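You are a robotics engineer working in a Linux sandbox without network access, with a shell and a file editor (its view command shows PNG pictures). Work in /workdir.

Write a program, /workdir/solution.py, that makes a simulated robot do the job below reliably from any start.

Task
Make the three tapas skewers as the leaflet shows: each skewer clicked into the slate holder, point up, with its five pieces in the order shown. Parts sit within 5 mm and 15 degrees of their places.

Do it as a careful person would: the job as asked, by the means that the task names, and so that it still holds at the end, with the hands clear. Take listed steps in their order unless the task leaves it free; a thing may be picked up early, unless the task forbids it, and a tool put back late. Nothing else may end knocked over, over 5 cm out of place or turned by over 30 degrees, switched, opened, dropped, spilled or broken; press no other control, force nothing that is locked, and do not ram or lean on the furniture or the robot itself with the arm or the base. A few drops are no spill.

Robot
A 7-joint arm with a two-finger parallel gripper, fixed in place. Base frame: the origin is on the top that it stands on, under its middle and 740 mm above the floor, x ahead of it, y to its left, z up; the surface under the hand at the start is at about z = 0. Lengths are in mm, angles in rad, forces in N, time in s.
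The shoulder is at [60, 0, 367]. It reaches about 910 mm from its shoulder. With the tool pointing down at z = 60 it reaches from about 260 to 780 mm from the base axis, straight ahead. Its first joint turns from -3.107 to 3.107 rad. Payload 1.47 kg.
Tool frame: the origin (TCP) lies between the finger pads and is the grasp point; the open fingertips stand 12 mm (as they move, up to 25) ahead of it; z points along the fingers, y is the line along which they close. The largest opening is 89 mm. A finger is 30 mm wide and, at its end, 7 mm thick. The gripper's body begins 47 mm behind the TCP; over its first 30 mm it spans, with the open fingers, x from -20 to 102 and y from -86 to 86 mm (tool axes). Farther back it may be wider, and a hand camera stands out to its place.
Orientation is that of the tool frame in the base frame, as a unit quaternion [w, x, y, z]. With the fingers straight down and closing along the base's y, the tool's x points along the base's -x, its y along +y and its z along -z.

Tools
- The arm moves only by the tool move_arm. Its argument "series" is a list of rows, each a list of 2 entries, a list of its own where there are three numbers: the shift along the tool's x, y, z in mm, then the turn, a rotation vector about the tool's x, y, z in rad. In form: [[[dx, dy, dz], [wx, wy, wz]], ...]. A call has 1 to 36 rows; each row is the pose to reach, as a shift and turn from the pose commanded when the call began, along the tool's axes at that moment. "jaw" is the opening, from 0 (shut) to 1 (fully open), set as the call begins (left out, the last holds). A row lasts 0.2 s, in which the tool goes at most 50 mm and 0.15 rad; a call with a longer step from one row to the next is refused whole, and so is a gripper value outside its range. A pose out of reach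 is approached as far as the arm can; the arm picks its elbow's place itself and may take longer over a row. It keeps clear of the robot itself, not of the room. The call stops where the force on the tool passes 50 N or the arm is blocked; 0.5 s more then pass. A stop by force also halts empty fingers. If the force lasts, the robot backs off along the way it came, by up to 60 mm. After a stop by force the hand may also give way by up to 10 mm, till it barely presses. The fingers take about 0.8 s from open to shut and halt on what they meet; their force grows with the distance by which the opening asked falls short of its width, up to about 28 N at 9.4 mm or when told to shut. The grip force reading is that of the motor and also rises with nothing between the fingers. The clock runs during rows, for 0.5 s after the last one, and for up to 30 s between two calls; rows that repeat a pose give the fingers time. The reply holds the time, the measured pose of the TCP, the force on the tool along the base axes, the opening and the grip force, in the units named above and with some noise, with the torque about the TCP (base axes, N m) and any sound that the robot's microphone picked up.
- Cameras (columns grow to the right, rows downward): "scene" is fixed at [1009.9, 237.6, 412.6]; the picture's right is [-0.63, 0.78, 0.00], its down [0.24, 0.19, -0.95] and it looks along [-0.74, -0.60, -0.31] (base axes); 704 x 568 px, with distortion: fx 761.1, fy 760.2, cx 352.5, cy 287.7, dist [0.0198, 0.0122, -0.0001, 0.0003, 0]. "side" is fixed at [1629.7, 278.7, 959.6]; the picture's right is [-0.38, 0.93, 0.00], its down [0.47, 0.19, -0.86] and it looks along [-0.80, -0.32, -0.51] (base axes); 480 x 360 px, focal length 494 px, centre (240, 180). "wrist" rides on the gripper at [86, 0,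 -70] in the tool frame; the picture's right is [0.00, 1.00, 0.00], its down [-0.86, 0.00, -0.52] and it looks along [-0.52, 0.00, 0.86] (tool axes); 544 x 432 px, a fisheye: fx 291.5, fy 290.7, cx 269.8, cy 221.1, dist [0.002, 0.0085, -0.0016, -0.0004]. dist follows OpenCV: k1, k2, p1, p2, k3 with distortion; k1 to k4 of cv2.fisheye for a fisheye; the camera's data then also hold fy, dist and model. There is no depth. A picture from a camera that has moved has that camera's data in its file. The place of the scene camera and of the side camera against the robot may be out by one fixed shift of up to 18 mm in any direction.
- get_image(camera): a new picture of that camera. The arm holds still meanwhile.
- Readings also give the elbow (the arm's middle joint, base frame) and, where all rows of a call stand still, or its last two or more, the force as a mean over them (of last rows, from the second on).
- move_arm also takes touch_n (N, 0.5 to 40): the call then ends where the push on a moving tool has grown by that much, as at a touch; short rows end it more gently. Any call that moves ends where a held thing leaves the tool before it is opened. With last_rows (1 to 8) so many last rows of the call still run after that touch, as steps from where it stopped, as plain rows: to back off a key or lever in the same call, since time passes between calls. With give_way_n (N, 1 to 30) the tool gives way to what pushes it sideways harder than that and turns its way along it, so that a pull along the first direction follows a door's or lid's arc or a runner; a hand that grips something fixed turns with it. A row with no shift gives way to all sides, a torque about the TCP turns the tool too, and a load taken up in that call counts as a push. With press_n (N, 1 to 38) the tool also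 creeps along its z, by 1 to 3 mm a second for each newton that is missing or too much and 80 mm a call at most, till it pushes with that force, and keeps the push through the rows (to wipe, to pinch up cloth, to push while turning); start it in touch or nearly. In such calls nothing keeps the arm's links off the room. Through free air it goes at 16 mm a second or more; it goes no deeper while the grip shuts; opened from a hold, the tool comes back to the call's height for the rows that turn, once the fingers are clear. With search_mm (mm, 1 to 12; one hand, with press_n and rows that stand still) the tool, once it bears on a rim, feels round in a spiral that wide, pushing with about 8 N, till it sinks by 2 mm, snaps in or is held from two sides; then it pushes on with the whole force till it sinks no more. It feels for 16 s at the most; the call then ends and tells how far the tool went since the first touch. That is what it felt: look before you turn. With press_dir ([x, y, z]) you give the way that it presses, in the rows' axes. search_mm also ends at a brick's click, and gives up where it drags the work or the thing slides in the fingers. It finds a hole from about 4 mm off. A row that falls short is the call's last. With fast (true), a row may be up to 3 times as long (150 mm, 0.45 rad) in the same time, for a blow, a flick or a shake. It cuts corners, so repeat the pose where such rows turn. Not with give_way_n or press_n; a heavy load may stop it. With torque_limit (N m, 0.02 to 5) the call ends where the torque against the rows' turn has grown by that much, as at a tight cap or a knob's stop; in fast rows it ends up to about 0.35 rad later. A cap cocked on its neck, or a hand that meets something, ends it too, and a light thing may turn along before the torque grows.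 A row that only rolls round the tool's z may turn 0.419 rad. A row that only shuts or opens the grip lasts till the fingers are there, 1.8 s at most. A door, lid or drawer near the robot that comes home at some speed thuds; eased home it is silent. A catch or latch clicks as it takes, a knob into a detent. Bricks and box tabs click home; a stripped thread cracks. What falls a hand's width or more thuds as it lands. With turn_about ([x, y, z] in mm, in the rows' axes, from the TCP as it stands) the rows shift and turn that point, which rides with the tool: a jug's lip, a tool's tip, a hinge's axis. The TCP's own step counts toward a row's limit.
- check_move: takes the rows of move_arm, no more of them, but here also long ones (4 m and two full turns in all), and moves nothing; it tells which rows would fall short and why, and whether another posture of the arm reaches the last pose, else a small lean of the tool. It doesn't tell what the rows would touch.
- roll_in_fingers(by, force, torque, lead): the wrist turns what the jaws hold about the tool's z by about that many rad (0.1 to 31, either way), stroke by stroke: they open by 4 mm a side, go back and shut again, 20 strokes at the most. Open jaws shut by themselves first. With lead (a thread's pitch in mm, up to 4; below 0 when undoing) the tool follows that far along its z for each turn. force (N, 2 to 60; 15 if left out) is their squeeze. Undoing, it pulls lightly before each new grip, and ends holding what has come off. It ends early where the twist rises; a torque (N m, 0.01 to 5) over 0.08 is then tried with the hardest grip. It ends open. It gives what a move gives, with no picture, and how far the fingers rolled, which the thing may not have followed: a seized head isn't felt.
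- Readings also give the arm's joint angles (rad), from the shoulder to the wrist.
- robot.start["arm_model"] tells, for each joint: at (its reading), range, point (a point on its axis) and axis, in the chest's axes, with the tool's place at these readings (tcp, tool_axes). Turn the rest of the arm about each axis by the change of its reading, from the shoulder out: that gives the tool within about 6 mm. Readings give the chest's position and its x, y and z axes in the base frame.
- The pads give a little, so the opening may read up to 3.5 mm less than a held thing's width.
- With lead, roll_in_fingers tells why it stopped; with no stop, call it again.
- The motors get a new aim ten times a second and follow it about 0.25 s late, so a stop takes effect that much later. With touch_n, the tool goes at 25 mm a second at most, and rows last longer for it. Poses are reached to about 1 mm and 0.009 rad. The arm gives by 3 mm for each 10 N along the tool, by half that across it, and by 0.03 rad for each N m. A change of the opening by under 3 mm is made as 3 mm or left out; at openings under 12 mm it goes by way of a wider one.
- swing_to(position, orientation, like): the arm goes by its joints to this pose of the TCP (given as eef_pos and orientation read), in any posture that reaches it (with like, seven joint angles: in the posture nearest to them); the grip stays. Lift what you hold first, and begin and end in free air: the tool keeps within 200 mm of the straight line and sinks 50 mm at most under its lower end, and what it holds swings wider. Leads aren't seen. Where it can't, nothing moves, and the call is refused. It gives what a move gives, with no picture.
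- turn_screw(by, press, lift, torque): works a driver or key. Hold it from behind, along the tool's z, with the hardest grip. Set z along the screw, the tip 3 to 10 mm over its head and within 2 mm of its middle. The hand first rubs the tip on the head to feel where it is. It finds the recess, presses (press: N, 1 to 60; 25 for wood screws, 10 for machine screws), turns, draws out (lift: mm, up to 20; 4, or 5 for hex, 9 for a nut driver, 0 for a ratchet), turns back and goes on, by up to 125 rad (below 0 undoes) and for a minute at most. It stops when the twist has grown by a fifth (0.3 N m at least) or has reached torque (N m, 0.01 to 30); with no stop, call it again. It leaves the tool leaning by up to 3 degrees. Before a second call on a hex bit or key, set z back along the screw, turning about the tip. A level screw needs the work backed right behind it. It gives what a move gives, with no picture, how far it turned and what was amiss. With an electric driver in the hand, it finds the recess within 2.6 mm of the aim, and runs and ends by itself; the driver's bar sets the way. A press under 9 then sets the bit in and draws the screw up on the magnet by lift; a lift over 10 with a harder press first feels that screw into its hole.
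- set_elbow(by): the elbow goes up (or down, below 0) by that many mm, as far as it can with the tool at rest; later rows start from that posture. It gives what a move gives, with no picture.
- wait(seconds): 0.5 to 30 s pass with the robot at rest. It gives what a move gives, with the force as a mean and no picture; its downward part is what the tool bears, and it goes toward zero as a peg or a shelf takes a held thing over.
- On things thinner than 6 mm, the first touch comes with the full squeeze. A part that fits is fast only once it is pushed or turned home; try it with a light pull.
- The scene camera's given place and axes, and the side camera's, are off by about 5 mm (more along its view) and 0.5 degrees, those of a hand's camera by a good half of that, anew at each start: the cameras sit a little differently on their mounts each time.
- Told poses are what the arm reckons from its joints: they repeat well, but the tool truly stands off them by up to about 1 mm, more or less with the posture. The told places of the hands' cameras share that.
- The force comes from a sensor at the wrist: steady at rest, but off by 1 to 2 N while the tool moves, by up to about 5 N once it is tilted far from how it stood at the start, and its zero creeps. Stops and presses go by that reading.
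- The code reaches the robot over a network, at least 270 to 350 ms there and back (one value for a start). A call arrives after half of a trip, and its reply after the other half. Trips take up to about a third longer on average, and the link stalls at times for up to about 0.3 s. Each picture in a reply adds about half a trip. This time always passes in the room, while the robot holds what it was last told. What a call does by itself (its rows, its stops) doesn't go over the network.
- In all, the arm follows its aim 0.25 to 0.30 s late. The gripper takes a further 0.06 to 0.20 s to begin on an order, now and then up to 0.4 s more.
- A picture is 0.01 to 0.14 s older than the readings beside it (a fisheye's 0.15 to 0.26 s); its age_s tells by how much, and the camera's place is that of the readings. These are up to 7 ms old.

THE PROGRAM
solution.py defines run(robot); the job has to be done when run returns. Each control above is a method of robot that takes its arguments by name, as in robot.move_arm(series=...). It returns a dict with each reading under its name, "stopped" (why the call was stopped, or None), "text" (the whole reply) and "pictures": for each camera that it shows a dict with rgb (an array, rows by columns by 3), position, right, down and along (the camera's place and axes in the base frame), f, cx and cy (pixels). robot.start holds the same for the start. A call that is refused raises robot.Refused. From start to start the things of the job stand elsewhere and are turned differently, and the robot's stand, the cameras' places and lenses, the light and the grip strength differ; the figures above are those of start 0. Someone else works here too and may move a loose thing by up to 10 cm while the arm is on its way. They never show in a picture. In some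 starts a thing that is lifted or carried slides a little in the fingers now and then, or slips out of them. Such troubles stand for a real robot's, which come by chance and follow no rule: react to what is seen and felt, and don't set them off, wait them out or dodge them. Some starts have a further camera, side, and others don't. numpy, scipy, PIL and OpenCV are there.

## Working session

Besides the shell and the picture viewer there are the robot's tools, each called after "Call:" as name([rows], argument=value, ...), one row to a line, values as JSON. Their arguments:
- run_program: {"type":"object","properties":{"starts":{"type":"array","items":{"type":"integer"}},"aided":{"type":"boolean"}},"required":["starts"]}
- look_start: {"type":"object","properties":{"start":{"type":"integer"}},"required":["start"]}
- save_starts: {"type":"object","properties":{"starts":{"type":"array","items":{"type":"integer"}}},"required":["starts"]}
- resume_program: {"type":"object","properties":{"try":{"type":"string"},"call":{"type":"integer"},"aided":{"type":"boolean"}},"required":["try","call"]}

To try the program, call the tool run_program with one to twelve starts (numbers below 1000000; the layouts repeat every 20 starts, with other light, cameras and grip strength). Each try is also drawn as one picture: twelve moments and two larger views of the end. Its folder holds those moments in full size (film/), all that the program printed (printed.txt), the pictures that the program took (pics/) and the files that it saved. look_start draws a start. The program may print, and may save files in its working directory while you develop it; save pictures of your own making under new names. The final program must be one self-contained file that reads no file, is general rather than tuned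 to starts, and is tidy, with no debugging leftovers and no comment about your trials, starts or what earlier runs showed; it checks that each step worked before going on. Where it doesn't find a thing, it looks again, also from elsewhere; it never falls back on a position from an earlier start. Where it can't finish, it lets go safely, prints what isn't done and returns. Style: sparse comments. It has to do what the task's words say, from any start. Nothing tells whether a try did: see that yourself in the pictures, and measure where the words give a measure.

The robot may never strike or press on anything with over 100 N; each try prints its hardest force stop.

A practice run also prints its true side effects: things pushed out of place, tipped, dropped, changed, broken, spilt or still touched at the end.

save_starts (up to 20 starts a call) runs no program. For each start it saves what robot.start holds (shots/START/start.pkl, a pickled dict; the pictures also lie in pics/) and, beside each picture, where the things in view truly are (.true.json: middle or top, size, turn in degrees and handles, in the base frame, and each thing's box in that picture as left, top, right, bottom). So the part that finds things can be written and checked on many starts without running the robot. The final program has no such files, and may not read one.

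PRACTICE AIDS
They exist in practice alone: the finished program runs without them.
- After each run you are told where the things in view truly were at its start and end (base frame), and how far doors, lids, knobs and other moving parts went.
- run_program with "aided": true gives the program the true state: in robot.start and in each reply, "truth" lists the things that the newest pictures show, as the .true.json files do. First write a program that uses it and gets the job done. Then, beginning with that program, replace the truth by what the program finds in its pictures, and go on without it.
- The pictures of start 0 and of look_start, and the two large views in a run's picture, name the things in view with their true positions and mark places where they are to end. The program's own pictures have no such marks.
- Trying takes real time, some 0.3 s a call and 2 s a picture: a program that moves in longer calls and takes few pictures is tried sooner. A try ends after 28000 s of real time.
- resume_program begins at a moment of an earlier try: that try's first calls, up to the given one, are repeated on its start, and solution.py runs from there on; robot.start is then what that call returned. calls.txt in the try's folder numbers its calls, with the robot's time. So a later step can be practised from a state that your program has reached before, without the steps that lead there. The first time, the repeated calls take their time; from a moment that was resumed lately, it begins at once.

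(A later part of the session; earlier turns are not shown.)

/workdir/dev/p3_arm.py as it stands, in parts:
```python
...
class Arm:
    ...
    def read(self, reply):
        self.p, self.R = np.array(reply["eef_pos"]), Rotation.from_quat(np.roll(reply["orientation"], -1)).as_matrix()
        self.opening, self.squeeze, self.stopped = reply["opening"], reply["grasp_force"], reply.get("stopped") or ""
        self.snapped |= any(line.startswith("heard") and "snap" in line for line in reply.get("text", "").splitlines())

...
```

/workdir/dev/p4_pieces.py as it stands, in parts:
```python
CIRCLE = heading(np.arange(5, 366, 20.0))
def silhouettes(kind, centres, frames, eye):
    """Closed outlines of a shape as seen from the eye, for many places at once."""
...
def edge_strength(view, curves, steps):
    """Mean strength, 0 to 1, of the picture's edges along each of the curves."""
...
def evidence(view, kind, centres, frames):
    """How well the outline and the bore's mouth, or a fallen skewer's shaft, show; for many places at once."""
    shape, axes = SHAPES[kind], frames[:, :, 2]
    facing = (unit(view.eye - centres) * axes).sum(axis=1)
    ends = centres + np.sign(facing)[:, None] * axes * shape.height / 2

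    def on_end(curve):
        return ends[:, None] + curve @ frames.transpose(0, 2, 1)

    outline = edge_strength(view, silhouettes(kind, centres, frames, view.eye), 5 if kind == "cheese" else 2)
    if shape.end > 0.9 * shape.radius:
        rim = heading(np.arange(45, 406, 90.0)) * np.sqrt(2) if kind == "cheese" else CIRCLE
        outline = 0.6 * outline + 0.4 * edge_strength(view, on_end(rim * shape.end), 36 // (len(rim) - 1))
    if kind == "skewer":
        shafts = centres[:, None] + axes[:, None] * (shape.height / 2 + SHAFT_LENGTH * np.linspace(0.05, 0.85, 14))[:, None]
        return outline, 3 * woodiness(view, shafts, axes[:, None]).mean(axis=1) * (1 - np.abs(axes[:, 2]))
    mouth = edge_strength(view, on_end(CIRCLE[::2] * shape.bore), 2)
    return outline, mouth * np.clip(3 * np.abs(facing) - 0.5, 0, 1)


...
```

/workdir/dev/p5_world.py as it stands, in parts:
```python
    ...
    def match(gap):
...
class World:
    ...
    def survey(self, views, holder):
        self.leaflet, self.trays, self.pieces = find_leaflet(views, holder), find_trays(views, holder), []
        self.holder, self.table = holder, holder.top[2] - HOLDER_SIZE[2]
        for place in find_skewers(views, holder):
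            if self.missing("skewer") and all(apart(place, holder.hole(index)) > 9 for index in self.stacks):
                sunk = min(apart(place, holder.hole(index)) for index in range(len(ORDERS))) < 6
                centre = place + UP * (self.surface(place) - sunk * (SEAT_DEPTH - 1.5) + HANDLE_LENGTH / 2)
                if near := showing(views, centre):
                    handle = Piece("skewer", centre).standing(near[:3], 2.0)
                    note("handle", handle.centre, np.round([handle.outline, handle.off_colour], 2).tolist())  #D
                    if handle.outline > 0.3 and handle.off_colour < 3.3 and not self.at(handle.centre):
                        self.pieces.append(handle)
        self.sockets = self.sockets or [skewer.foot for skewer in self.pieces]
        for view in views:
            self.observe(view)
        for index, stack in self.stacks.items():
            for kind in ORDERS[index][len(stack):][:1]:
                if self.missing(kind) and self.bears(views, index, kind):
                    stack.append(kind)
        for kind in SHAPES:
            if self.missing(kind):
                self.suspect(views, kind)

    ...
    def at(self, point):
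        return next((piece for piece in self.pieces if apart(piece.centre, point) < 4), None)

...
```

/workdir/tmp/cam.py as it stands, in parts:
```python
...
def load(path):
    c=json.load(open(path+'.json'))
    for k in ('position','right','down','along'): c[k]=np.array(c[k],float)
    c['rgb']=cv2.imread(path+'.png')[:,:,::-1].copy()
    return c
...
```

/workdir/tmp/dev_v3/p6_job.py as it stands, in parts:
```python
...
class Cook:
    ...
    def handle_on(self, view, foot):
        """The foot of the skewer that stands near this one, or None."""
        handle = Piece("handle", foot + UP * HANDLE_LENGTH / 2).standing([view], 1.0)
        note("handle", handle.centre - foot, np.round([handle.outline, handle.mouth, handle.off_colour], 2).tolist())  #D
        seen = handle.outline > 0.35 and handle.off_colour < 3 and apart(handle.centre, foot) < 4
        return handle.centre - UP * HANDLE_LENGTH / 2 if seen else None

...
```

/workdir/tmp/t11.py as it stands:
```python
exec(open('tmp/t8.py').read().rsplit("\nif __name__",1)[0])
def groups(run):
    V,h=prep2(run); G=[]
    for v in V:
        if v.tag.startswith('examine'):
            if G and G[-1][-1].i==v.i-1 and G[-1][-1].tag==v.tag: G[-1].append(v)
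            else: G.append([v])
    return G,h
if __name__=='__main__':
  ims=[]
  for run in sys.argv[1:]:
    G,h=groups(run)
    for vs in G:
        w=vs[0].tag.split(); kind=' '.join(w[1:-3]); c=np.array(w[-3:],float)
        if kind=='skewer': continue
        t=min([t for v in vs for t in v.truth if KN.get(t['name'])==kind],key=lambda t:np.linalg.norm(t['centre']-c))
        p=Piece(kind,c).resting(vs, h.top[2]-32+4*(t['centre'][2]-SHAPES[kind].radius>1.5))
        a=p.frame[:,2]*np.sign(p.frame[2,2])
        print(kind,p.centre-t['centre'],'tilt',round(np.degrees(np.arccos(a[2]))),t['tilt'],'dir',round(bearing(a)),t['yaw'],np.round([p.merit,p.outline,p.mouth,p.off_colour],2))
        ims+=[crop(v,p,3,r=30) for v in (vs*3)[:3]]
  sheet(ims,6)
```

View /workdir/tmp/a.png

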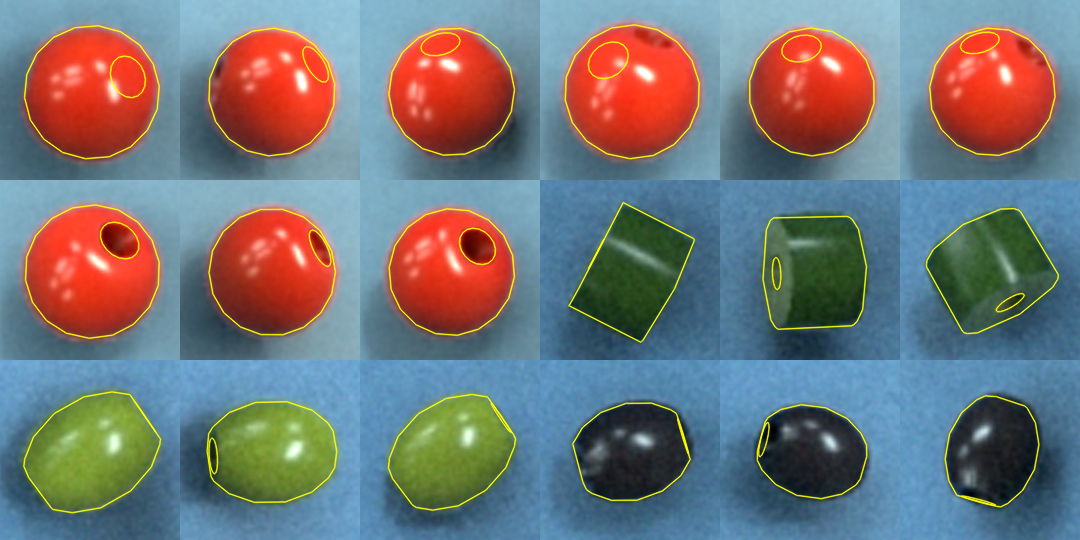

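```bash
cd /workdir && python - <<'EOF'
def sub(f,a,b,n=1):
    s=open(f).read(); assert s.count(a)>=1,(f,a); open(f,'w').write(s.replace(a,b,n))
f='dev/p4_pieces.py'
sub(f,'''    outline = edge_strength(view, silhouettes(kind, centres, frames, view.eye), 5 if kind == "cheese" else 2)
''','''    def shade(curves):
        return np.median(view.at(view.tint, curves)[..., 2], axis=1)

    outlines = silhouettes(kind, centres, frames, view.eye)
    outline = edge_strength(view, outlines, 5 if kind == "cheese" else 2)
''')
sub(f,'''    mouth = edge_strength(view, on_end(CIRCLE[::2] * shape.bore), 2)
    return outline, mouth * np.clip(3 * np.abs(facing) - 0.5, 0, 1)
''','''    mouth = edge_strength(view, on_end(CIRCLE[::2] * shape.bore), 2) * np.clip(3 * np.abs(facing) - 0.5, 0, 1)
    if abs(axes[0, 2]) < 0.97:
        # Seen from aside a bore is dark, which tells it from a highlight.
        darker = shade(0.4 * centres[:, None] + 0.6 * outlines) - shade(on_end(CIRCLE[::3] * shape.bore / 2))
        mouth *= np.clip(darker / 0.4, 0, 1)
    return outline, mouth
''')
sub('dev/p5_world.py','handle.outline > 0.3 and','handle.outline > 0.35 and')
EOF
python tmp/t11.py 027_start4 025_start3; cp tmp/a.png tmp/b.png; python tmp/t8.py 020_start3;  python tmp/t8.py 020_start9
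cat > tmp/moves.py <<'EOF'
import pickle,sys,numpy as np
for run in sys.argv[1:]:
    M=pickle.load(open(f'runs/{run}/meta.pkl','rb')); last=None
    print(run)
    seen=[]
    for i,m in enumerate(M):
        for t in m['truth'] or []:
            c=np.array(t['centre'])
            if c[2]<50 and not any(n==t['name'] and np.linalg.norm(c-o)<3 for n,o in seen):
                seen.append((t['name'],c))
                if i>8: print('  ',i,m['tag'],'|',t['name'],c,t['tilt'])
EOF
python tmp/moves.py 027_start4 | head -14; grep -n -A3 "## between black" runs/027_start4/log.txt | head -8 | cut -c1-150
```

```text
tomato [-0.8   0.13  0.81] tilt 62 90 dir -172 68.0 [0.72 0.73 0.34 1.12]
tomato [-0.05 -0.36  0.85] tilt 63 71 dir -128 72.0 [0.76 0.74 0.37 0.94]
tomato [ 0.18  0.13 -0.95] tilt 45 48 dir 5 79.0 [0.77 0.74 0.47 1.14]
cheese [-0.05  0.88  1.24] tilt 90 90 dir 79 154.0 [0.49 0.57 0.05 0.78]
onion [0.04 0.93 1.79] tilt 48 48 dir -60 87.0 [0.62 0.56 0.43 0.75]
green olive [0.03 0.27 0.89] tilt 90 95 dir 86 163.0 [0.57 0.67 0.08 1.01]
black olive [-0.19  0.21 -0.79] tilt 90 90 dir 90 -179.0 [0.33 0.46 0.   1.07]
black olive [0.03 0.53 0.76] tilt 90 90 dir 93 -179.0 [0.36 0.49 0.07 1.3 ]
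black olive [0.2  0.85 0.64] tilt 90 90 dir 83 171.0 [0.42 0.52 0.08 1.12]
black olive [0.37 0.93 0.39] tilt 90 90 dir 37 129.0 [0.43 0.52 0.07 0.95]
black olive [0.09 0.13 0.81] tilt 90 90 dir 80 169.0 [0.42 0.52 0.07 1.05]
black olive [0.3  1.   1.11] tilt 90 76 dir 37 134.0 [0.37 0.47 0.02 0.9 ]
onion [0.37 0.8  0.21] tilt 88 90 dir 86 173.0 [0.12 0.17 0.16 0.85] 0.7
tomato [-0.33  0.49  0.72] tilt 42 132 dir 15 -45.0 [0.45 0.53 0.3  1.53] 0.8
black olive [0.62 1.08 0.43] tilt 90 90 dir 70 151.0 [0.38 0.45 0.13 0.99] 0.3
cheese [0.5  0.23 0.  ] tilt 0 180 dir 0 58.0 [0.68 0.56 0.57 0.66] 0.6
tomato [-0.35  0.18 -0.1 ] tilt 48 48 dir 63 171.0 [0.72 0.69 0.46 1.1 ] 0.7
onion [0.66 1.   0.42] tilt 50 52 dir 76 177.0 [0.48 0.5  0.19 0.65] 0.6
green olive [ 0.59  0.56 -0.31] tilt 90 90 dir 125 -144.0 [0.59 0.66 0.14 0.99] 0.3
027_start4
   9 look onion | pearl onion [ 512. -242.   14.] 0
   10 survey (0, -40) | pearl onion [ 511. -245.   14.] 0
   19 look tomato | gherkin chunk [ 469. -316.   12.] 0
   21 look black olive | cherry tomato [  14. -392.   16.] 90
   87 look tomato | cherry tomato [ -76. -381.   16.] 71
   91 look tomato | cherry tomato [ -75. -385.   17.] 48
151:## between black olive
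152-75 pic 22 wrist
153-seen [ 473.1 -235.9   15.4] [0.16, 0.26, 0.31, 1.72]
154-76 move_ 8  t 182.5 p [478.8, -237.2, 354.6] F [2.2, 0.8, 0.5] o 34.9 0.1 q [-0.8  0.7  0.6  1.  -0.4  2.1 -3.1]  
--
767:## between black olive
768-417 pic 108 wrist
769-seen [ 473.1 -235.5   15.9] [0.29, 0.32, 0.39, 1.4]Traceback (most recent call last):
  File "/workdir/tmp/t8.py", line 32, in <module>
    sheet(ims,9)
    ~~~~~^^^^^^^
  File "/workdir/tmp/t8.py", line 20, in sheet
    cv2.imwrite('tmp/a.png',np.vstack([np.hstack(ims[i:i+cols]) for i in range(0,len(ims),cols)]))
                            ~~~~~~~~~^^^^^^^^^^^^^^^^^^^^^^^^^^^^^^^^^^^^^^^^^^^^^^^^^^^^^^^^^^^^
    return _nx.concatenate(arrs, 0, dtype=dtype, casting=casting)
           ~~~~~~~~~~~~~~~^^^^^^^^^^^^^^^^^^^^^^^^^^^^^^^^^^^^^^^
ValueError: need at least one array to concatenate
```

View /workdir/tmp/b.png

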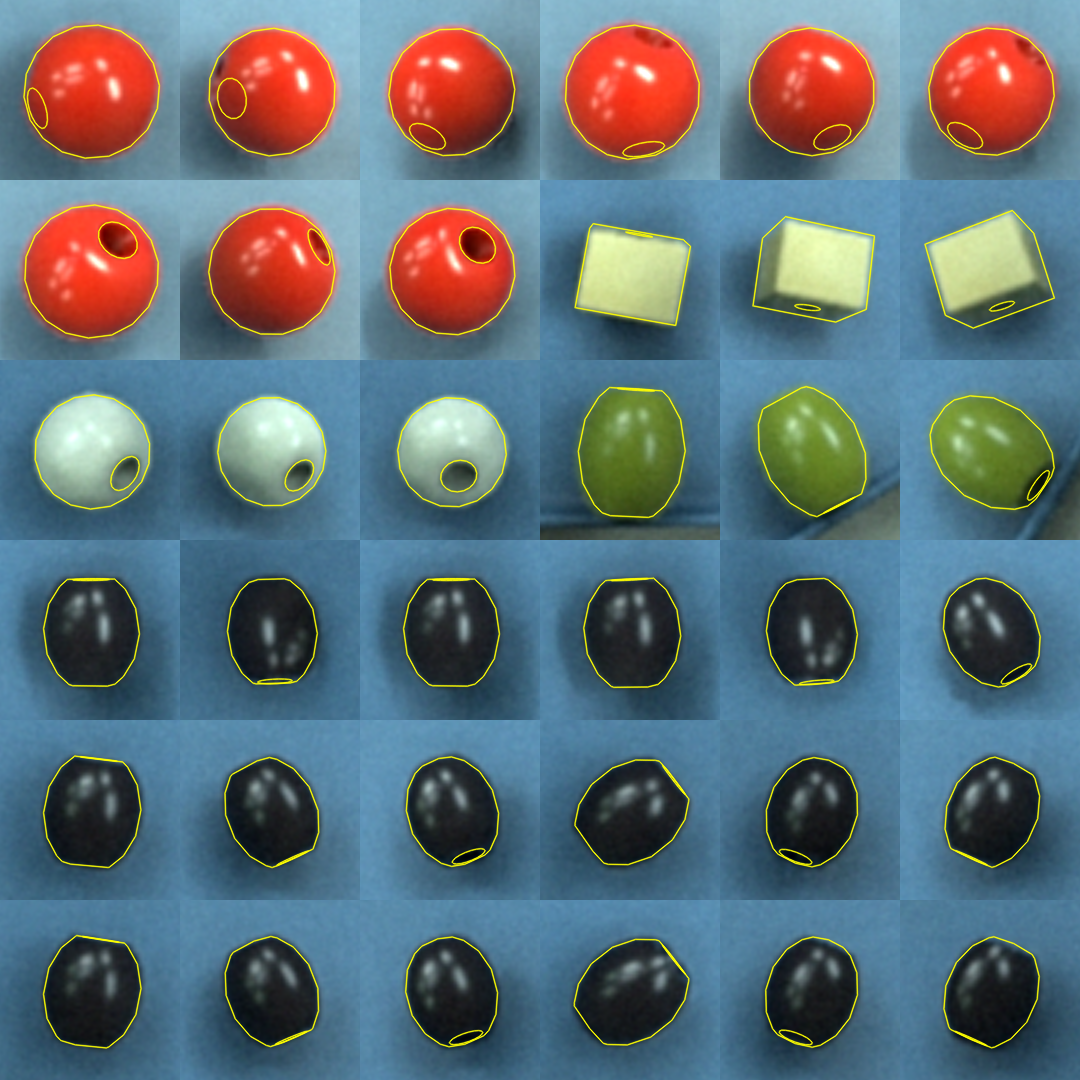

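```bash
cd /workdir && python - <<'EOF'
def sub(f,a,b,n=1):
    s=open(f).read(); assert s.count(a)>=1,(f,a); open(f,'w').write(s.replace(a,b,n))
f='dev/p4_pieces.py'
sub(f,'''    def shade(curves):
        return np.median(view.at(view.tint, curves)[..., 2], axis=1)

    outlines = silhouettes(kind, centres, frames, view.eye)
    outline = edge_strength(view, outlines, 5 if kind == "cheese" else 2)
''','''    def red(radius):
        return np.median(view.at(view.tint, on_end(CIRCLE * radius)) @ [0.5, 0, 1], axis=1)

    outline = edge_strength(view, silhouettes(kind, centres, frames, view.eye), 5 if kind == "cheese" else 2)
''')
sub(f,'''        darker = shade(0.4 * centres[:, None] + 0.6 * outlines) - shade(on_end(CIRCLE[::3] * shape.bore / 2))
        mouth *= np.clip(darker / 0.4, 0, 1)
''','''        mouth *= np.clip((red(1.4 * shape.bore) - red(0.5 * shape.bore)) / 0.3, 0, 1)
''')
EOF
python tmp/t11.py 027_start4 025_start3 | head -6; cp tmp/a.png tmp/b.png; python tmp/t8.py 020_start3
cat > tmp/margins.py <<'EOF'
import re,sys,collections,numpy as np
np.set_printoptions(precision=2,suppress=True)
D=collections.defaultdict(list)
for run in sys.argv[1:]:
    tag=''
    for l in open(run+'/log.txt'):
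        if l.startswith('## '): tag=re.sub(r' \d$','',l[3:].strip())
        m=re.match(r'(seen|in hand|on skewer).*\[([-\d.]+), ([-\d.]+), ([-\d.]+), ([-\d.]+)\]$',l.strip())
        if m and not tag.startswith(('survey','aside','examine','rearr')): D[(tag.split()[0],m[1],' '.join(tag.split()[1:]))].append([float(m[i]) for i in (3,4,5)])
for k in sorted(D):
    a=np.array(D[k]); print('%-36s'%' '.join(k),'%3d'%len(a),'outl',np.sort(a[:,0])[:4],'mouth',np.sort(a[:,1])[:4] if k[0]=='look' else '','col',np.sort(a[:,2])[::-1][:4])
EOF
python tmp/margins.py runs/021_start[12458] runs/024_* runs/025_start3 runs/027_*
```

```text
tomato [-0.82 -0.3   0.39] tilt 0 90 dir 0 68.0 [0.68 0.73 0.26 1.11]
tomato [0.17 0.19 0.39] tilt 0 71 dir 0 72.0 [0.72 0.73 0.27 0.91]
tomato [ 0.2   0.06 -0.61] tilt 45 48 dir 4 79.0 [0.78 0.74 0.5  1.12]
cheese [-0.1   0.88  0.96] tilt 90 90 dir 79 154.0 [0.49 0.57 0.04 0.79]
onion [0.03 0.91 1.71] tilt 47 48 dir -60 87.0 [0.62 0.56 0.43 0.75]
green olive [0.02 0.2  0.93] tilt 90 95 dir 86 163.0 [0.57 0.67 0.08 1.02]
onion [0.47 0.73 0.59] tilt 88 90 dir 82 173.0 [0.12 0.17 0.14 0.85] 0.7
tomato [0.05 0.51 0.91] tilt 41 132 dir 43 -45.0 [0.42 0.53 0.25 1.59] 0.7
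black olive [ 0.24  1.43 -0.64] tilt 90 90 dir 65 151.0 [0.41 0.45 0.21 0.93] 0.3
cheese [0.5  0.23 0.  ] tilt 0 180 dir 0 58.0 [0.68 0.56 0.57 0.66] 0.5
tomato [-0.32  0.3  -0.29] tilt 47 48 dir 63 171.0 [0.74 0.7  0.53 1.13] 0.7
onion [0.62 0.98 0.21] tilt 48 52 dir 72 177.0 [0.51 0.5  0.26 0.66] 0.7
green olive [ 0.73  0.63 -0.1 ] tilt 90 90 dir -49 -144.0 [0.58 0.65 0.13 1.03] 0.3
between in hand chorizo                2 outl [0.62 0.62] mouth  col [2.09 1.15]
between seen black olive              23 outl [0.26 0.3  0.31 0.31] mouth  col [1.72 1.47 1.41 1.4 ]
between seen cheese                   22 outl [0.6  0.6  0.61 0.61] mouth  col [3.08 2.91 2.9  2.77]
between seen chorizo                  22 outl [0.65 0.65 0.66 0.66] mouth  col [1.51 1.42 1.35 1.3 ]
between seen gherkin                  22 outl [0.39 0.39 0.42 0.42] mouth  col [2.59 2.31 2.23 2.14]
between seen green olive              32 outl [0.34 0.37 0.38 0.41] mouth  col [2.53 2.41 2.11 2.06]
between seen onion                    21 outl [0.47 0.49 0.49 0.49] mouth  col [2.78 2.03 1.05 0.65]
between seen tomato                   21 outl [0.58 0.66 0.67 0.67] mouth  col [2.55 2.21 1.95 1.77]
check on skewer black olive           20 outl [0.4  0.4  0.41 0.41] mouth  col [2.   1.98 1.94 1.94]
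check on skewer cheese                20 outl [0.6  0.61 0.62 0.62] mouth  col [0.77 0.72 0.72 0.72]
check on skewer chorizo               20 outl [0.59 0.6  0.6  0.6 ] mouth  col [1.1  0.91 0.88 0.78]
check on skewer gherkin               20 outl [0.56 0.56 0.57 0.57] mouth  col [0.51 0.51 0.5  0.48]
check on skewer green olive           30 outl [0.49 0.49 0.5  0.5 ] mouth  col [1.47 1.46 1.44 1.31]
check on skewer onion                 20 outl [0.52 0.52 0.54 0.55] mouth  col [1.03 0.85 0.82 0.81]
check on skewer tomato                20 outl [0.65 0.66 0.66 0.66] mouth  col [1.14 1.12 1.1  1.07]
hover in hand black olive             20 outl [0.39 0.4  0.41 0.43] mouth  col [2.74 2.65 2.43 2.41]
hover in hand cheese                  20 outl [0.41 0.41 0.41 0.42] mouth  col [2.95 2.83 2.83 2.78]
hover in hand chorizo                 24 outl [0.08 0.13 0.61 0.62] mouth  col [6.21 6.17 3.09 3.04]
hover in hand gherkin                 20 outl [0.44 0.44 0.45 0.46] mouth  col [2.72 2.62 2.58 2.49]
hover in hand green olive             30 outl [0.42 0.44 0.44 0.46] mouth  col [2.46 2.33 2.32 2.22]
hover in hand onion                   20 outl [0.27 0.29 0.3  0.3 ] mouth  col [2.57 2.55 2.42 2.4 ]
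hover in hand tomato                  20 outl [0.6  0.6  0.61 0.61] mouth  col [3.19 2.98 2.9  2.87]
look seen black olive                 32 outl [0.39 0.41 0.41 0.41] mouth [0.12 0.12 0.13 0.14] col [1.15 1.12 1.09 1.04]
look seen cheese                      23 outl [0.44 0.63 0.64 0.65] mouth [0.03 0.57 0.59 0.59] col [0.86 0.82 0.78 0.75]
look seen chorizo                     23 outl [0.02 0.69 0.7  0.7 ] mouth [0.04 0.41 0.43 0.43] col [8.92 1.57 1.56 1.47]
look seen gherkin                     22 outl [0.44 0.44 0.45 0.47] mouth [0.46 0.48 0.48 0.48] col [1.19 1.1  0.93 0.82]
look seen green olive                 35 outl [0.48 0.49 0.5  0.51] mouth [0.15 0.16 0.2  0.45] col [1.67 1.5  1.47 1.35]
look seen onion                       26 outl [0.03 0.04 0.04 0.1 ] mouth [0.02 0.02 0.04 0.06] col [9.84 9.83 9.7  9.5 ]
look seen skewer                      19 outl [0.42 0.56 0.56 0.56] mouth [0. 0. 0. 0.] col [1.58 1.4  1.3  1.25]
look seen tomato                      25 outl [0.02 0.69 0.69 0.7 ] mouth [0.01 0.28 0.31 0.32] col [9.08 1.29 1.25 1.21]
seated seen                           15 outl [0.48 0.49 0.49 0.5 ] mouth  col [1.39 1.35 1.27 1.21]
```

```bash
cd /workdir && wc -l dev/p*.py && cat build.sh && cat dev/p1_base.py dev/p2_holder.py
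```

```text
  265 dev/p1_base.py
   97 dev/p2_holder.py
  151 dev/p3_arm.py
  172 dev/p4_pieces.py
  245 dev/p5_world.py
  110 dev/p6_plan.py
  367 dev/p7_job.py
 1407 total
#!/bin/bash
# build.sh dev|final [extra]
cd /workdir
if [ "$1" = final ]; then cat dev/p[0-9]_*.py | grep -v '#D$' > solution.py
else cat dev/p[0-9]_*.py $2 dev/dbg.py > solution.py; fi
python -m pyflakes solution.py 2>/dev/null; python -c "import ast;ast.parse(open('solution.py').read())"; wc -l solution.py
"""Three tapas skewers: click the skewers into the slate holder, then thread them layer by layer.

The hand leans, camera on top, so that the camera looks down the bore of the held piece
and the skewer passes between the hand's body and the camera.
"""
import itertools
from collections import namedtuple
from functools import cached_property

import cv2
import numpy as np
from scipy.optimize import least_squares
from scipy.spatial.distance import cdist
from scipy.spatial.transform import Rotation

RECIPES = {
    "red": ["gherkin", "onion", "tomato", "black olive", "green olive"],
    "yellow": ["chorizo", "cheese", "green olive", "cheese", "tomato"],
    "white": ["chorizo", "onion", "gherkin", "green olive", "black olive"],
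}
ORDERS = list(RECIPES.values())

# end, bore: radii of the flat end and of the hole; bite: how far the jaws close under the width;
# mouth: least edge strength of the hole on a standing piece; colours: see View.tint.
Shape = namedtuple("Shape", "radius height end bore bite mouth colours")
SHAPES = {
    "green olive": Shape(11.0, 26.0, 5.5, 3.8, 3.6, 0.38, [(-0.11, -0.66, -0.52)]),
    "black olive": Shape(10.0, 22.0, 5.0, 3.8, 3.4, 0.26, [(-0.09, 0.22, -1.7), (-0.1, 0.25, -1.1)]),
    "onion": Shape(11.8, 20.0, 6.3, 3.8, 3.5, 0.35, [(-0.01, 0.03, 0.05)]),
    "tomato": Shape(13.1, 24.0, 5.5, 4.0, 4.8, 0.48, [(1.2, -0.72, -0.65)]),
    "chorizo": Shape(15.0, 12.0, 14.8, 3.4, 2.0, 0.3, [(0.72, -0.45, -0.75)]),
    "gherkin": Shape(12.0, 16.0, 11.8, 3.4, 3.6, 0.36, [(-0.04, -0.41, -0.1), (-0.4, -0.3, -1.2)]),
    "cheese": Shape(10.0, 16.0, 9.9, 2.8, 2.2, 0.42, [(0.06, -0.25, 0.05)]),
    "skewer": Shape(6.0, 40.0, 5.9, 1.6, 12.0, 0.0, [(0.27, -0.45, -0.3)]),
}
FOODS = [kind for kind in SHAPES if kind != "skewer"]
TRAY_BLUE = 0.44
HOLDER_SIZE = np.array([220.0, 90.0, 32.0])
HOLE_PITCH, DOT_OFFSET, DOT_RADIUS = 70.0, 30.0, 6.0
HANDLE_LENGTH, SHAFT_LENGTH, SEAT_DEPTH = 40.0, 122.0, 18.0
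TRAY_FLOOR, TRAY_RIM, SOCKET_TOP = 4.0, 10.0, 18.0

ACROSS, UP = np.eye(3)[1:]
FULL_OPENING, FINGERTIP, LEAN = 89.0, 25.0, 38.0
CRUISE, OVERHEAD = 205.0, 330.0


class Trouble(Exception):
    pass


def unit(v):
    return v / np.linalg.norm(v, axis=-1, keepdims=True)


def turn(vector):
    return Rotation.from_rotvec(vector).as_matrix()


def angle_between(a, b):
    return Rotation.from_matrix(a.T @ b).magnitude()


def heading(degrees):
    angle = np.radians(degrees)
    return np.stack([np.cos(angle), np.sin(angle), 0 * angle], axis=-1)


def bearing(v):
    return np.degrees(np.arctan2(v[1], v[0]))


def wrap(degrees, period=360.0):
    return (degrees + period / 2) % period - period / 2


def yawed(degrees):
    return turn(np.multiply.outer(np.radians(degrees), UP))


def apart(a, b):
    return np.linalg.norm((a - b)[..., :2], axis=-1)


def attitude(azimuth, lean):
    """Tool axes with the camera toward the azimuth and the body leaning away from it."""
    h, s, c = heading(azimuth), np.sin(np.radians(lean)), np.cos(np.radians(lean))
    x, z = c * h + s * UP, s * h - c * UP
    return np.column_stack([x, np.cross(z, x), z])


def lattice(low, high, step):
    ticks = [np.linspace(a, b, int(np.ceil((b - a) / step)) + 1) for a, b in zip(low, high)]
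    return np.stack(np.meshgrid(*ticks), axis=-1).reshape(-1, len(ticks))


def climb(score, start, spread, count=60, rounds=6):
    """Cross-entropy search for the parameters with the highest score."""
    random = np.random.default_rng(0)
    best, spread = np.array(start, float), np.array(spread, float)
    for _ in range(rounds):
        tries = best + spread * random.standard_normal((count, len(best)))
        tries[0] = best
        values = score(tries)
        best = tries[values.argmax()]
        elite = tries[np.argsort(-values)[:max(count // 8, 5)]]
        spread = 0.25 * spread + 0.6 * np.sqrt(((elite - best) ** 2).mean(axis=0))
    return best, values.max()


def hand_boxes(opening):
    """Corners (low, high) of the hand's parts in the tool frame, for y >= 0; fingers first."""
    w, tip = opening / 2, FINGERTIP - 13 * (opening / FULL_OPENING) ** 3
    return np.array([
        [(-15, w, tip - 42), (15, w + 7, tip)],
        [(-12, w, tip - 60), (12, w + 13, tip - 14)],
        [(-15, w, -50), (15, w + 30, tip - 42)],
        [(-15, w, -90), (15, 53 + 0.74 * w, -32)],
        [(-24, 0, -90), (28, 52, -47)],
        [(-38, 0, -160), (38, 52, -85)],
        [(-56, 0, -140), (-24, 20, -83)],
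        [(-50, 0, -330), (50, 50, -160)],
        [(38, 0, -140), (90, 10, -108)],
        [(74, 0, -108), (113, 16, -66)],
    ], float)


class View:
    """One picture of the hand's fisheye, with the error of its mount taken out."""

    def __init__(self, picture, p, R, opening, mount, white=None):
        self.rgb = picture["rgb"].astype(np.float32)
        self.focal = np.array([picture["f"], picture["fy"]])
        self.centre = np.array([picture["cx"], picture["cy"]])
        self.dist = picture["dist"]
        self.told = (np.array(picture["position"]),
                     np.column_stack([picture["right"], picture["down"], picture["along"]]))
        self.p, self.R, self.opening, self.white = p, R, opening, white
        self.remount(mount)

    def remount(self, mount):
        position, axes = self.told
        self.eye = position + axes @ mount[3:]
        self.axes = axes @ turn(mount[:3])

    def stretch(self, angle):
        a2, k = angle * angle, self.dist
        return 1 + a2 * (k[0] + a2 * (k[1] + a2 * (k[2] + a2 * k[3])))

    def project(self, points):
        q = (points - self.eye) @ self.axes
        r = np.hypot(q[..., 0], q[..., 1]) + 1e-9
        angle = np.minimum(np.arctan2(r, q[..., 2]), 1.6)
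        return q[..., :2] * (angle * self.stretch(angle) / r)[..., None] * self.focal + self.centre

    def on_level(self, point, z):
        """Where the line of sight through the point meets the level z."""
        return self.eye + (point - self.eye) * (z - self.eye[2]) / (point[2] - self.eye[2])

    @cached_property
    def tint(self):
        """Red against green, blue against yellow and brightness: logarithms, nought for the table."""
        r, g, b = cv2.split(np.log(cv2.GaussianBlur(self.rgb, (0, 0), 0.7) / self.white + 0.04))
        return np.dstack([r - g, b - (r + g) / 2, (r + g) / 2]).astype(np.float32)

    @cached_property
    def wood(self):
        return self.tint[..., 0] - self.tint[..., 1]

    @cached_property
    def slopes(self):
        weighted = np.dstack([self.tint[..., :2], np.exp(self.tint[..., 2] / 2) * 1.6])
        return [cv2.Sobel(weighted, -1, *order, scale=1 / 8) for order in ((1, 0), (0, 1))]

    @cached_property
    def free(self):
        """1 where the picture shows the room, 0 on the hand and outside the image circle."""
        mask = np.zeros(self.rgb.shape[:2], np.float32)
        cv2.circle(mask, self.centre.astype(int), int(1.08 * self.focal[0]), 1, -1)
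        for side, (low, high) in itertools.product((1, -1), hand_boxes(self.opening)[:5]):
            self.cover(mask, self.p + (lattice(low, high, 20) * [1, side, 1]) @ self.R.T)
        return mask

    def cover(self, mask, points):
        cv2.fillConvexPoly(mask, cv2.convexHull(self.project(points).round().astype(np.int32)), 0)

    def at(self, image, points):
        return sample(image, self.project(points))


def sample(image, pixels):
    grid = pixels.reshape(len(pixels) if pixels.ndim > 1 else 1, -1, 2).astype(np.float32)
    values = cv2.remap(image, grid[..., 0], grid[..., 1], cv2.INTER_LINEAR)
    return values.reshape(pixels.shape[:-1] + image.shape[2:])


def level_grid(centre, reach, step):
    """Points of a level square round the centre; rows run along y, columns along x."""
    t = np.arange(-reach, reach + step / 2, step)
    x, y = np.meshgrid(t, t)
    return centre + np.dstack([x, y, np.zeros_like(x)])


def ring_mean(image, inner, outer):
    n = int(outer + 1)
    r = np.hypot(*np.mgrid[-n:n + 1, -n:n + 1])
    kernel = np.clip(outer + 0.5 - r, 0, 1) * np.clip(r - inner + 0.5, 0, 1)
    return cv2.filter2D(image, -1, kernel / kernel.sum())


def peaks(score, least, spacing):
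    top = cv2.dilate(score, np.ones((2 * spacing + 1,) * 2, np.uint8))
    found = np.argwhere((score >= top) & (score > least))
    return [tuple(i) for i in found[np.argsort(-score[tuple(found.T)])]]


def unlike(tints, colour):
    """Distance from a colour in units of its usual scatter."""
    noise = 0.04 + 0.03 * colour[2] ** 2
    spread = np.float32([noise + 0.14 * abs(colour[0]), noise + 0.02 + 0.18 * abs(colour[1]), 0.35])
    return np.linalg.norm((tints - np.float32(colour)) / spread, axis=-1)


def resembles(tint, kind):
    return min(unlike(tint, colour) for colour in SHAPES[kind].colours) < 5


class Kinematics:
    def __init__(self, start):
        model, chest = start["arm_model"], np.array(start["chest position"])
        self.at = np.array(model["at"])
        self.low, self.high = np.array(model["range"]).T
        self.points = np.array(model["point"]) + chest
        self.axes = unit(np.array(model["axis"]))
        self.tcp = np.array(model["tcp"]) + chest
        self.tool = Rotation.from_matrix(np.array(model["tool_axes"]).T).as_matrix()
        self.foot = self.points[0] * [1, 1, 0]

    def forward(self, q):
        R, t, points, axes = np.eye(3), np.zeros(3), [], []
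        for point, axis, step in zip(self.points, self.axes, turn(self.axes * (q - self.at)[:, None])):
            points.append(R @ point + t)
            axes.append(R @ axis)
            t = t + R @ (point - step @ point)
            R = R @ step
        return R @ self.tcp + t, R @ self.tool, np.array(points), np.array(axes)

    def margin(self, q):
        """Distance in rad from the joint limits, the stretched or folded elbow and the flat wrist."""
        return min((q - self.low).min(), (self.high - q).min(), q[3] - 0.45, 2.95 - q[3], q[5] - 0.1)

    def posture(self, p, R):
        """An elbow-up posture for the pose, swivelled off the joint limits, and its margin."""
        facing = bearing(p - 200 * R[:, 2] - self.foot)
        roll = wrap(facing - bearing(np.cross(UP, R[:, 1])) + 40) - 40
        q = np.array([np.radians(facing), 0.3, 0.0, 2.0, 0.0, 1.0, np.clip(np.radians(roll), -2.7, 2.7)])
        for i in range(30):
            at, tool, points, axes = self.forward(q)
            error = np.append((p - at) / 300, Rotation.from_matrix(R @ tool.T).as_rotvec())
            J = np.vstack([np.cross(axes, at - points).T / 300, axes.T])
            inverse = J.T @ np.linalg.inv(J @ J.T + 1e-3 * np.eye(6))
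            relief = (np.maximum(self.low + 0.4 - q, 0) - np.maximum(q - self.high + 0.4, 0)) * (i < 22)
            step = inverse @ error + 2 * (relief - inverse @ J @ relief)
            q = q + step * min(1.0, 0.4 / (np.abs(step).max() + 1e-9))
        return q, self.margin(q) if np.linalg.norm(error) < 3e-3 else -1.0


def on_slate(view, dots):
    """Whether the holder that goes with the dots would be dark nearly all over."""
    holder = Holder.from_dots(dots)
    top = holder.top + lattice((-100, -36, 0), (100, 18, 0), 10) @ yawed(holder.yaw).T
    return np.percentile(view.at(view.rgb, top)[:, 1], 75) < 0.7 * view.at(view.rgb, dots[2])[1]


def find_dots(view):
    """Rough places of the holder's red, yellow and white dots, or None."""
    step = 1.5
    grid = level_grid(np.append(view.eye[:2], HOLDER_SIZE[2]), 450, step)
    top = view.at(view.rgb, grid) + 4
    spot, around = ring_mean(top, -1, 4 / step), ring_mean(top, 9 / step, 13 / step)
    contrast = np.log(spot[..., 0] / around.max(axis=2))
    kinds = {"red": [], "yellow": [], "white": []}
    for i in peaks(contrast, 0.35, 6)[:200]:
        r, g, b = spot[i]
        kind = "red" if r > 1.35 * g else "yellow" if g > 1.5 * b else "white"
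        kinds[kind].append((grid[i], contrast[i]))
    best, best_score = None, 0.0
    for (red, a), (yellow, b) in itertools.product(kinds["red"], kinds["yellow"]):
        if abs(np.linalg.norm(red - yellow) - HOLE_PITCH) < 5:
            for white, c in kinds["white"]:
                dots = np.array([red, yellow, white])
                if np.linalg.norm(red + white - 2 * yellow) < 6 and min(a, b, c) > best_score and on_slate(view, dots):
                    best, best_score = dots, min(a, b, c)
    return best


def dot_place(view, guess):
    """The middle of the dot near the guess, or None if it isn't seen whole."""
    step = 0.33
    grid = level_grid(guess, 15, step)
    red = cv2.GaussianBlur(view.at(view.rgb, grid)[..., 0], (0, 0), 1.0)
    slate, bright = np.percentile(red, [35, 96])
    _, _, stats, centres = cv2.connectedComponentsWithStats((red > (slate + bright) / 2).astype(np.uint8))
    for (x, y, w, h, area), centre in zip(stats[1:], centres[1:]):
        round_enough = np.abs(np.array([w, h, 2 * np.sqrt(area / np.pi)]) * step - 2 * DOT_RADIUS).max() < 1.8
        if round_enough and bright > 1.4 * slate and min(x, y) > 0 and max(x + w, y + h) < len(red):
            return grid[0, 0] + np.append(centre * step, 0)
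    return None


class Holder:
    """Middle of the slate's top and its yaw; its x runs from the white dot to the red one."""

    def __init__(self, top, yaw):
        self.top, self.yaw = top, yaw

    @classmethod
    def from_dots(cls, dots):
        yaw = bearing(dots[0] - dots[2])
        return cls(dots.mean(axis=0) - DOT_OFFSET * heading(yaw + 90), yaw)

    def place(self, x, y=0.0, z=0.0):
        return self.top + yawed(self.yaw) @ [x, y, z]

    def hole(self, index):
        return self.place((1 - index) * HOLE_PITCH)

    def dots(self):
        return np.array([self.place((1 - index) * HOLE_PITCH, DOT_OFFSET) for index in range(3)])


def finger_offset(views):
    """How far to the side of the tool's axis the middle between the fingers shows."""
    step = 0.1
    y, z = np.meshgrid(np.arange(-700, 701) * step, np.arange(-15, 8, 2.0))
    lines = np.dstack([np.full_like(y, 15), y, z])
    shade = np.mean([np.log(view.at(view.rgb, view.p + lines @ view.R.T)[..., 1] + 10) for view in views], axis=0)
    match = sum(np.convolve(edges, -edges) for edges in np.gradient(cv2.GaussianBlur(shade, (0, 0), 2), axis=1))
    middle = len(match) // 2
    return (match[middle - 50:middle + 51].argmax() - 50) * step / 2


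def calibrate(views, holder):
    """The camera's mount error and the holder, from the dots in views from several sides."""
    seen = [(view, i, dot_place(view, dot)) for view in views for i, dot in enumerate(holder.dots())]
    seen = [(view, i, view.project(place)) for view, i, place in seen if place is not None]
    if len(seen) < 9:
        raise Trouble("the holder's dots are not seen well enough")

    def misfit(x):
        dots = Holder(x[6:9], x[9]).dots()
        for view in views:
            view.remount(x[:6])
        errors = [view.project(dots[i]) - pixel for view, i, pixel in seen]
        priors = [x[:3] / 0.005, x[3:6] / 3.0, [(x[8] - HOLDER_SIZE[2]) / 1.0]]
        return np.concatenate(errors + [0.3 * np.concatenate(priors)])

    fit = least_squares(misfit, np.concatenate([np.zeros(6), holder.top, [holder.yaw]]),
                        x_scale=[0.003] * 3 + [1.0] * 7, loss="soft_l1")
    if np.abs(misfit(fit.x)).max() > 3:
        raise Trouble("the views of the holder disagree")
    return fit.x[:6] - [0, 0, 0, finger_offset(views), 0, 0], Holder(fit.x[6:9], fit.x[9])
```

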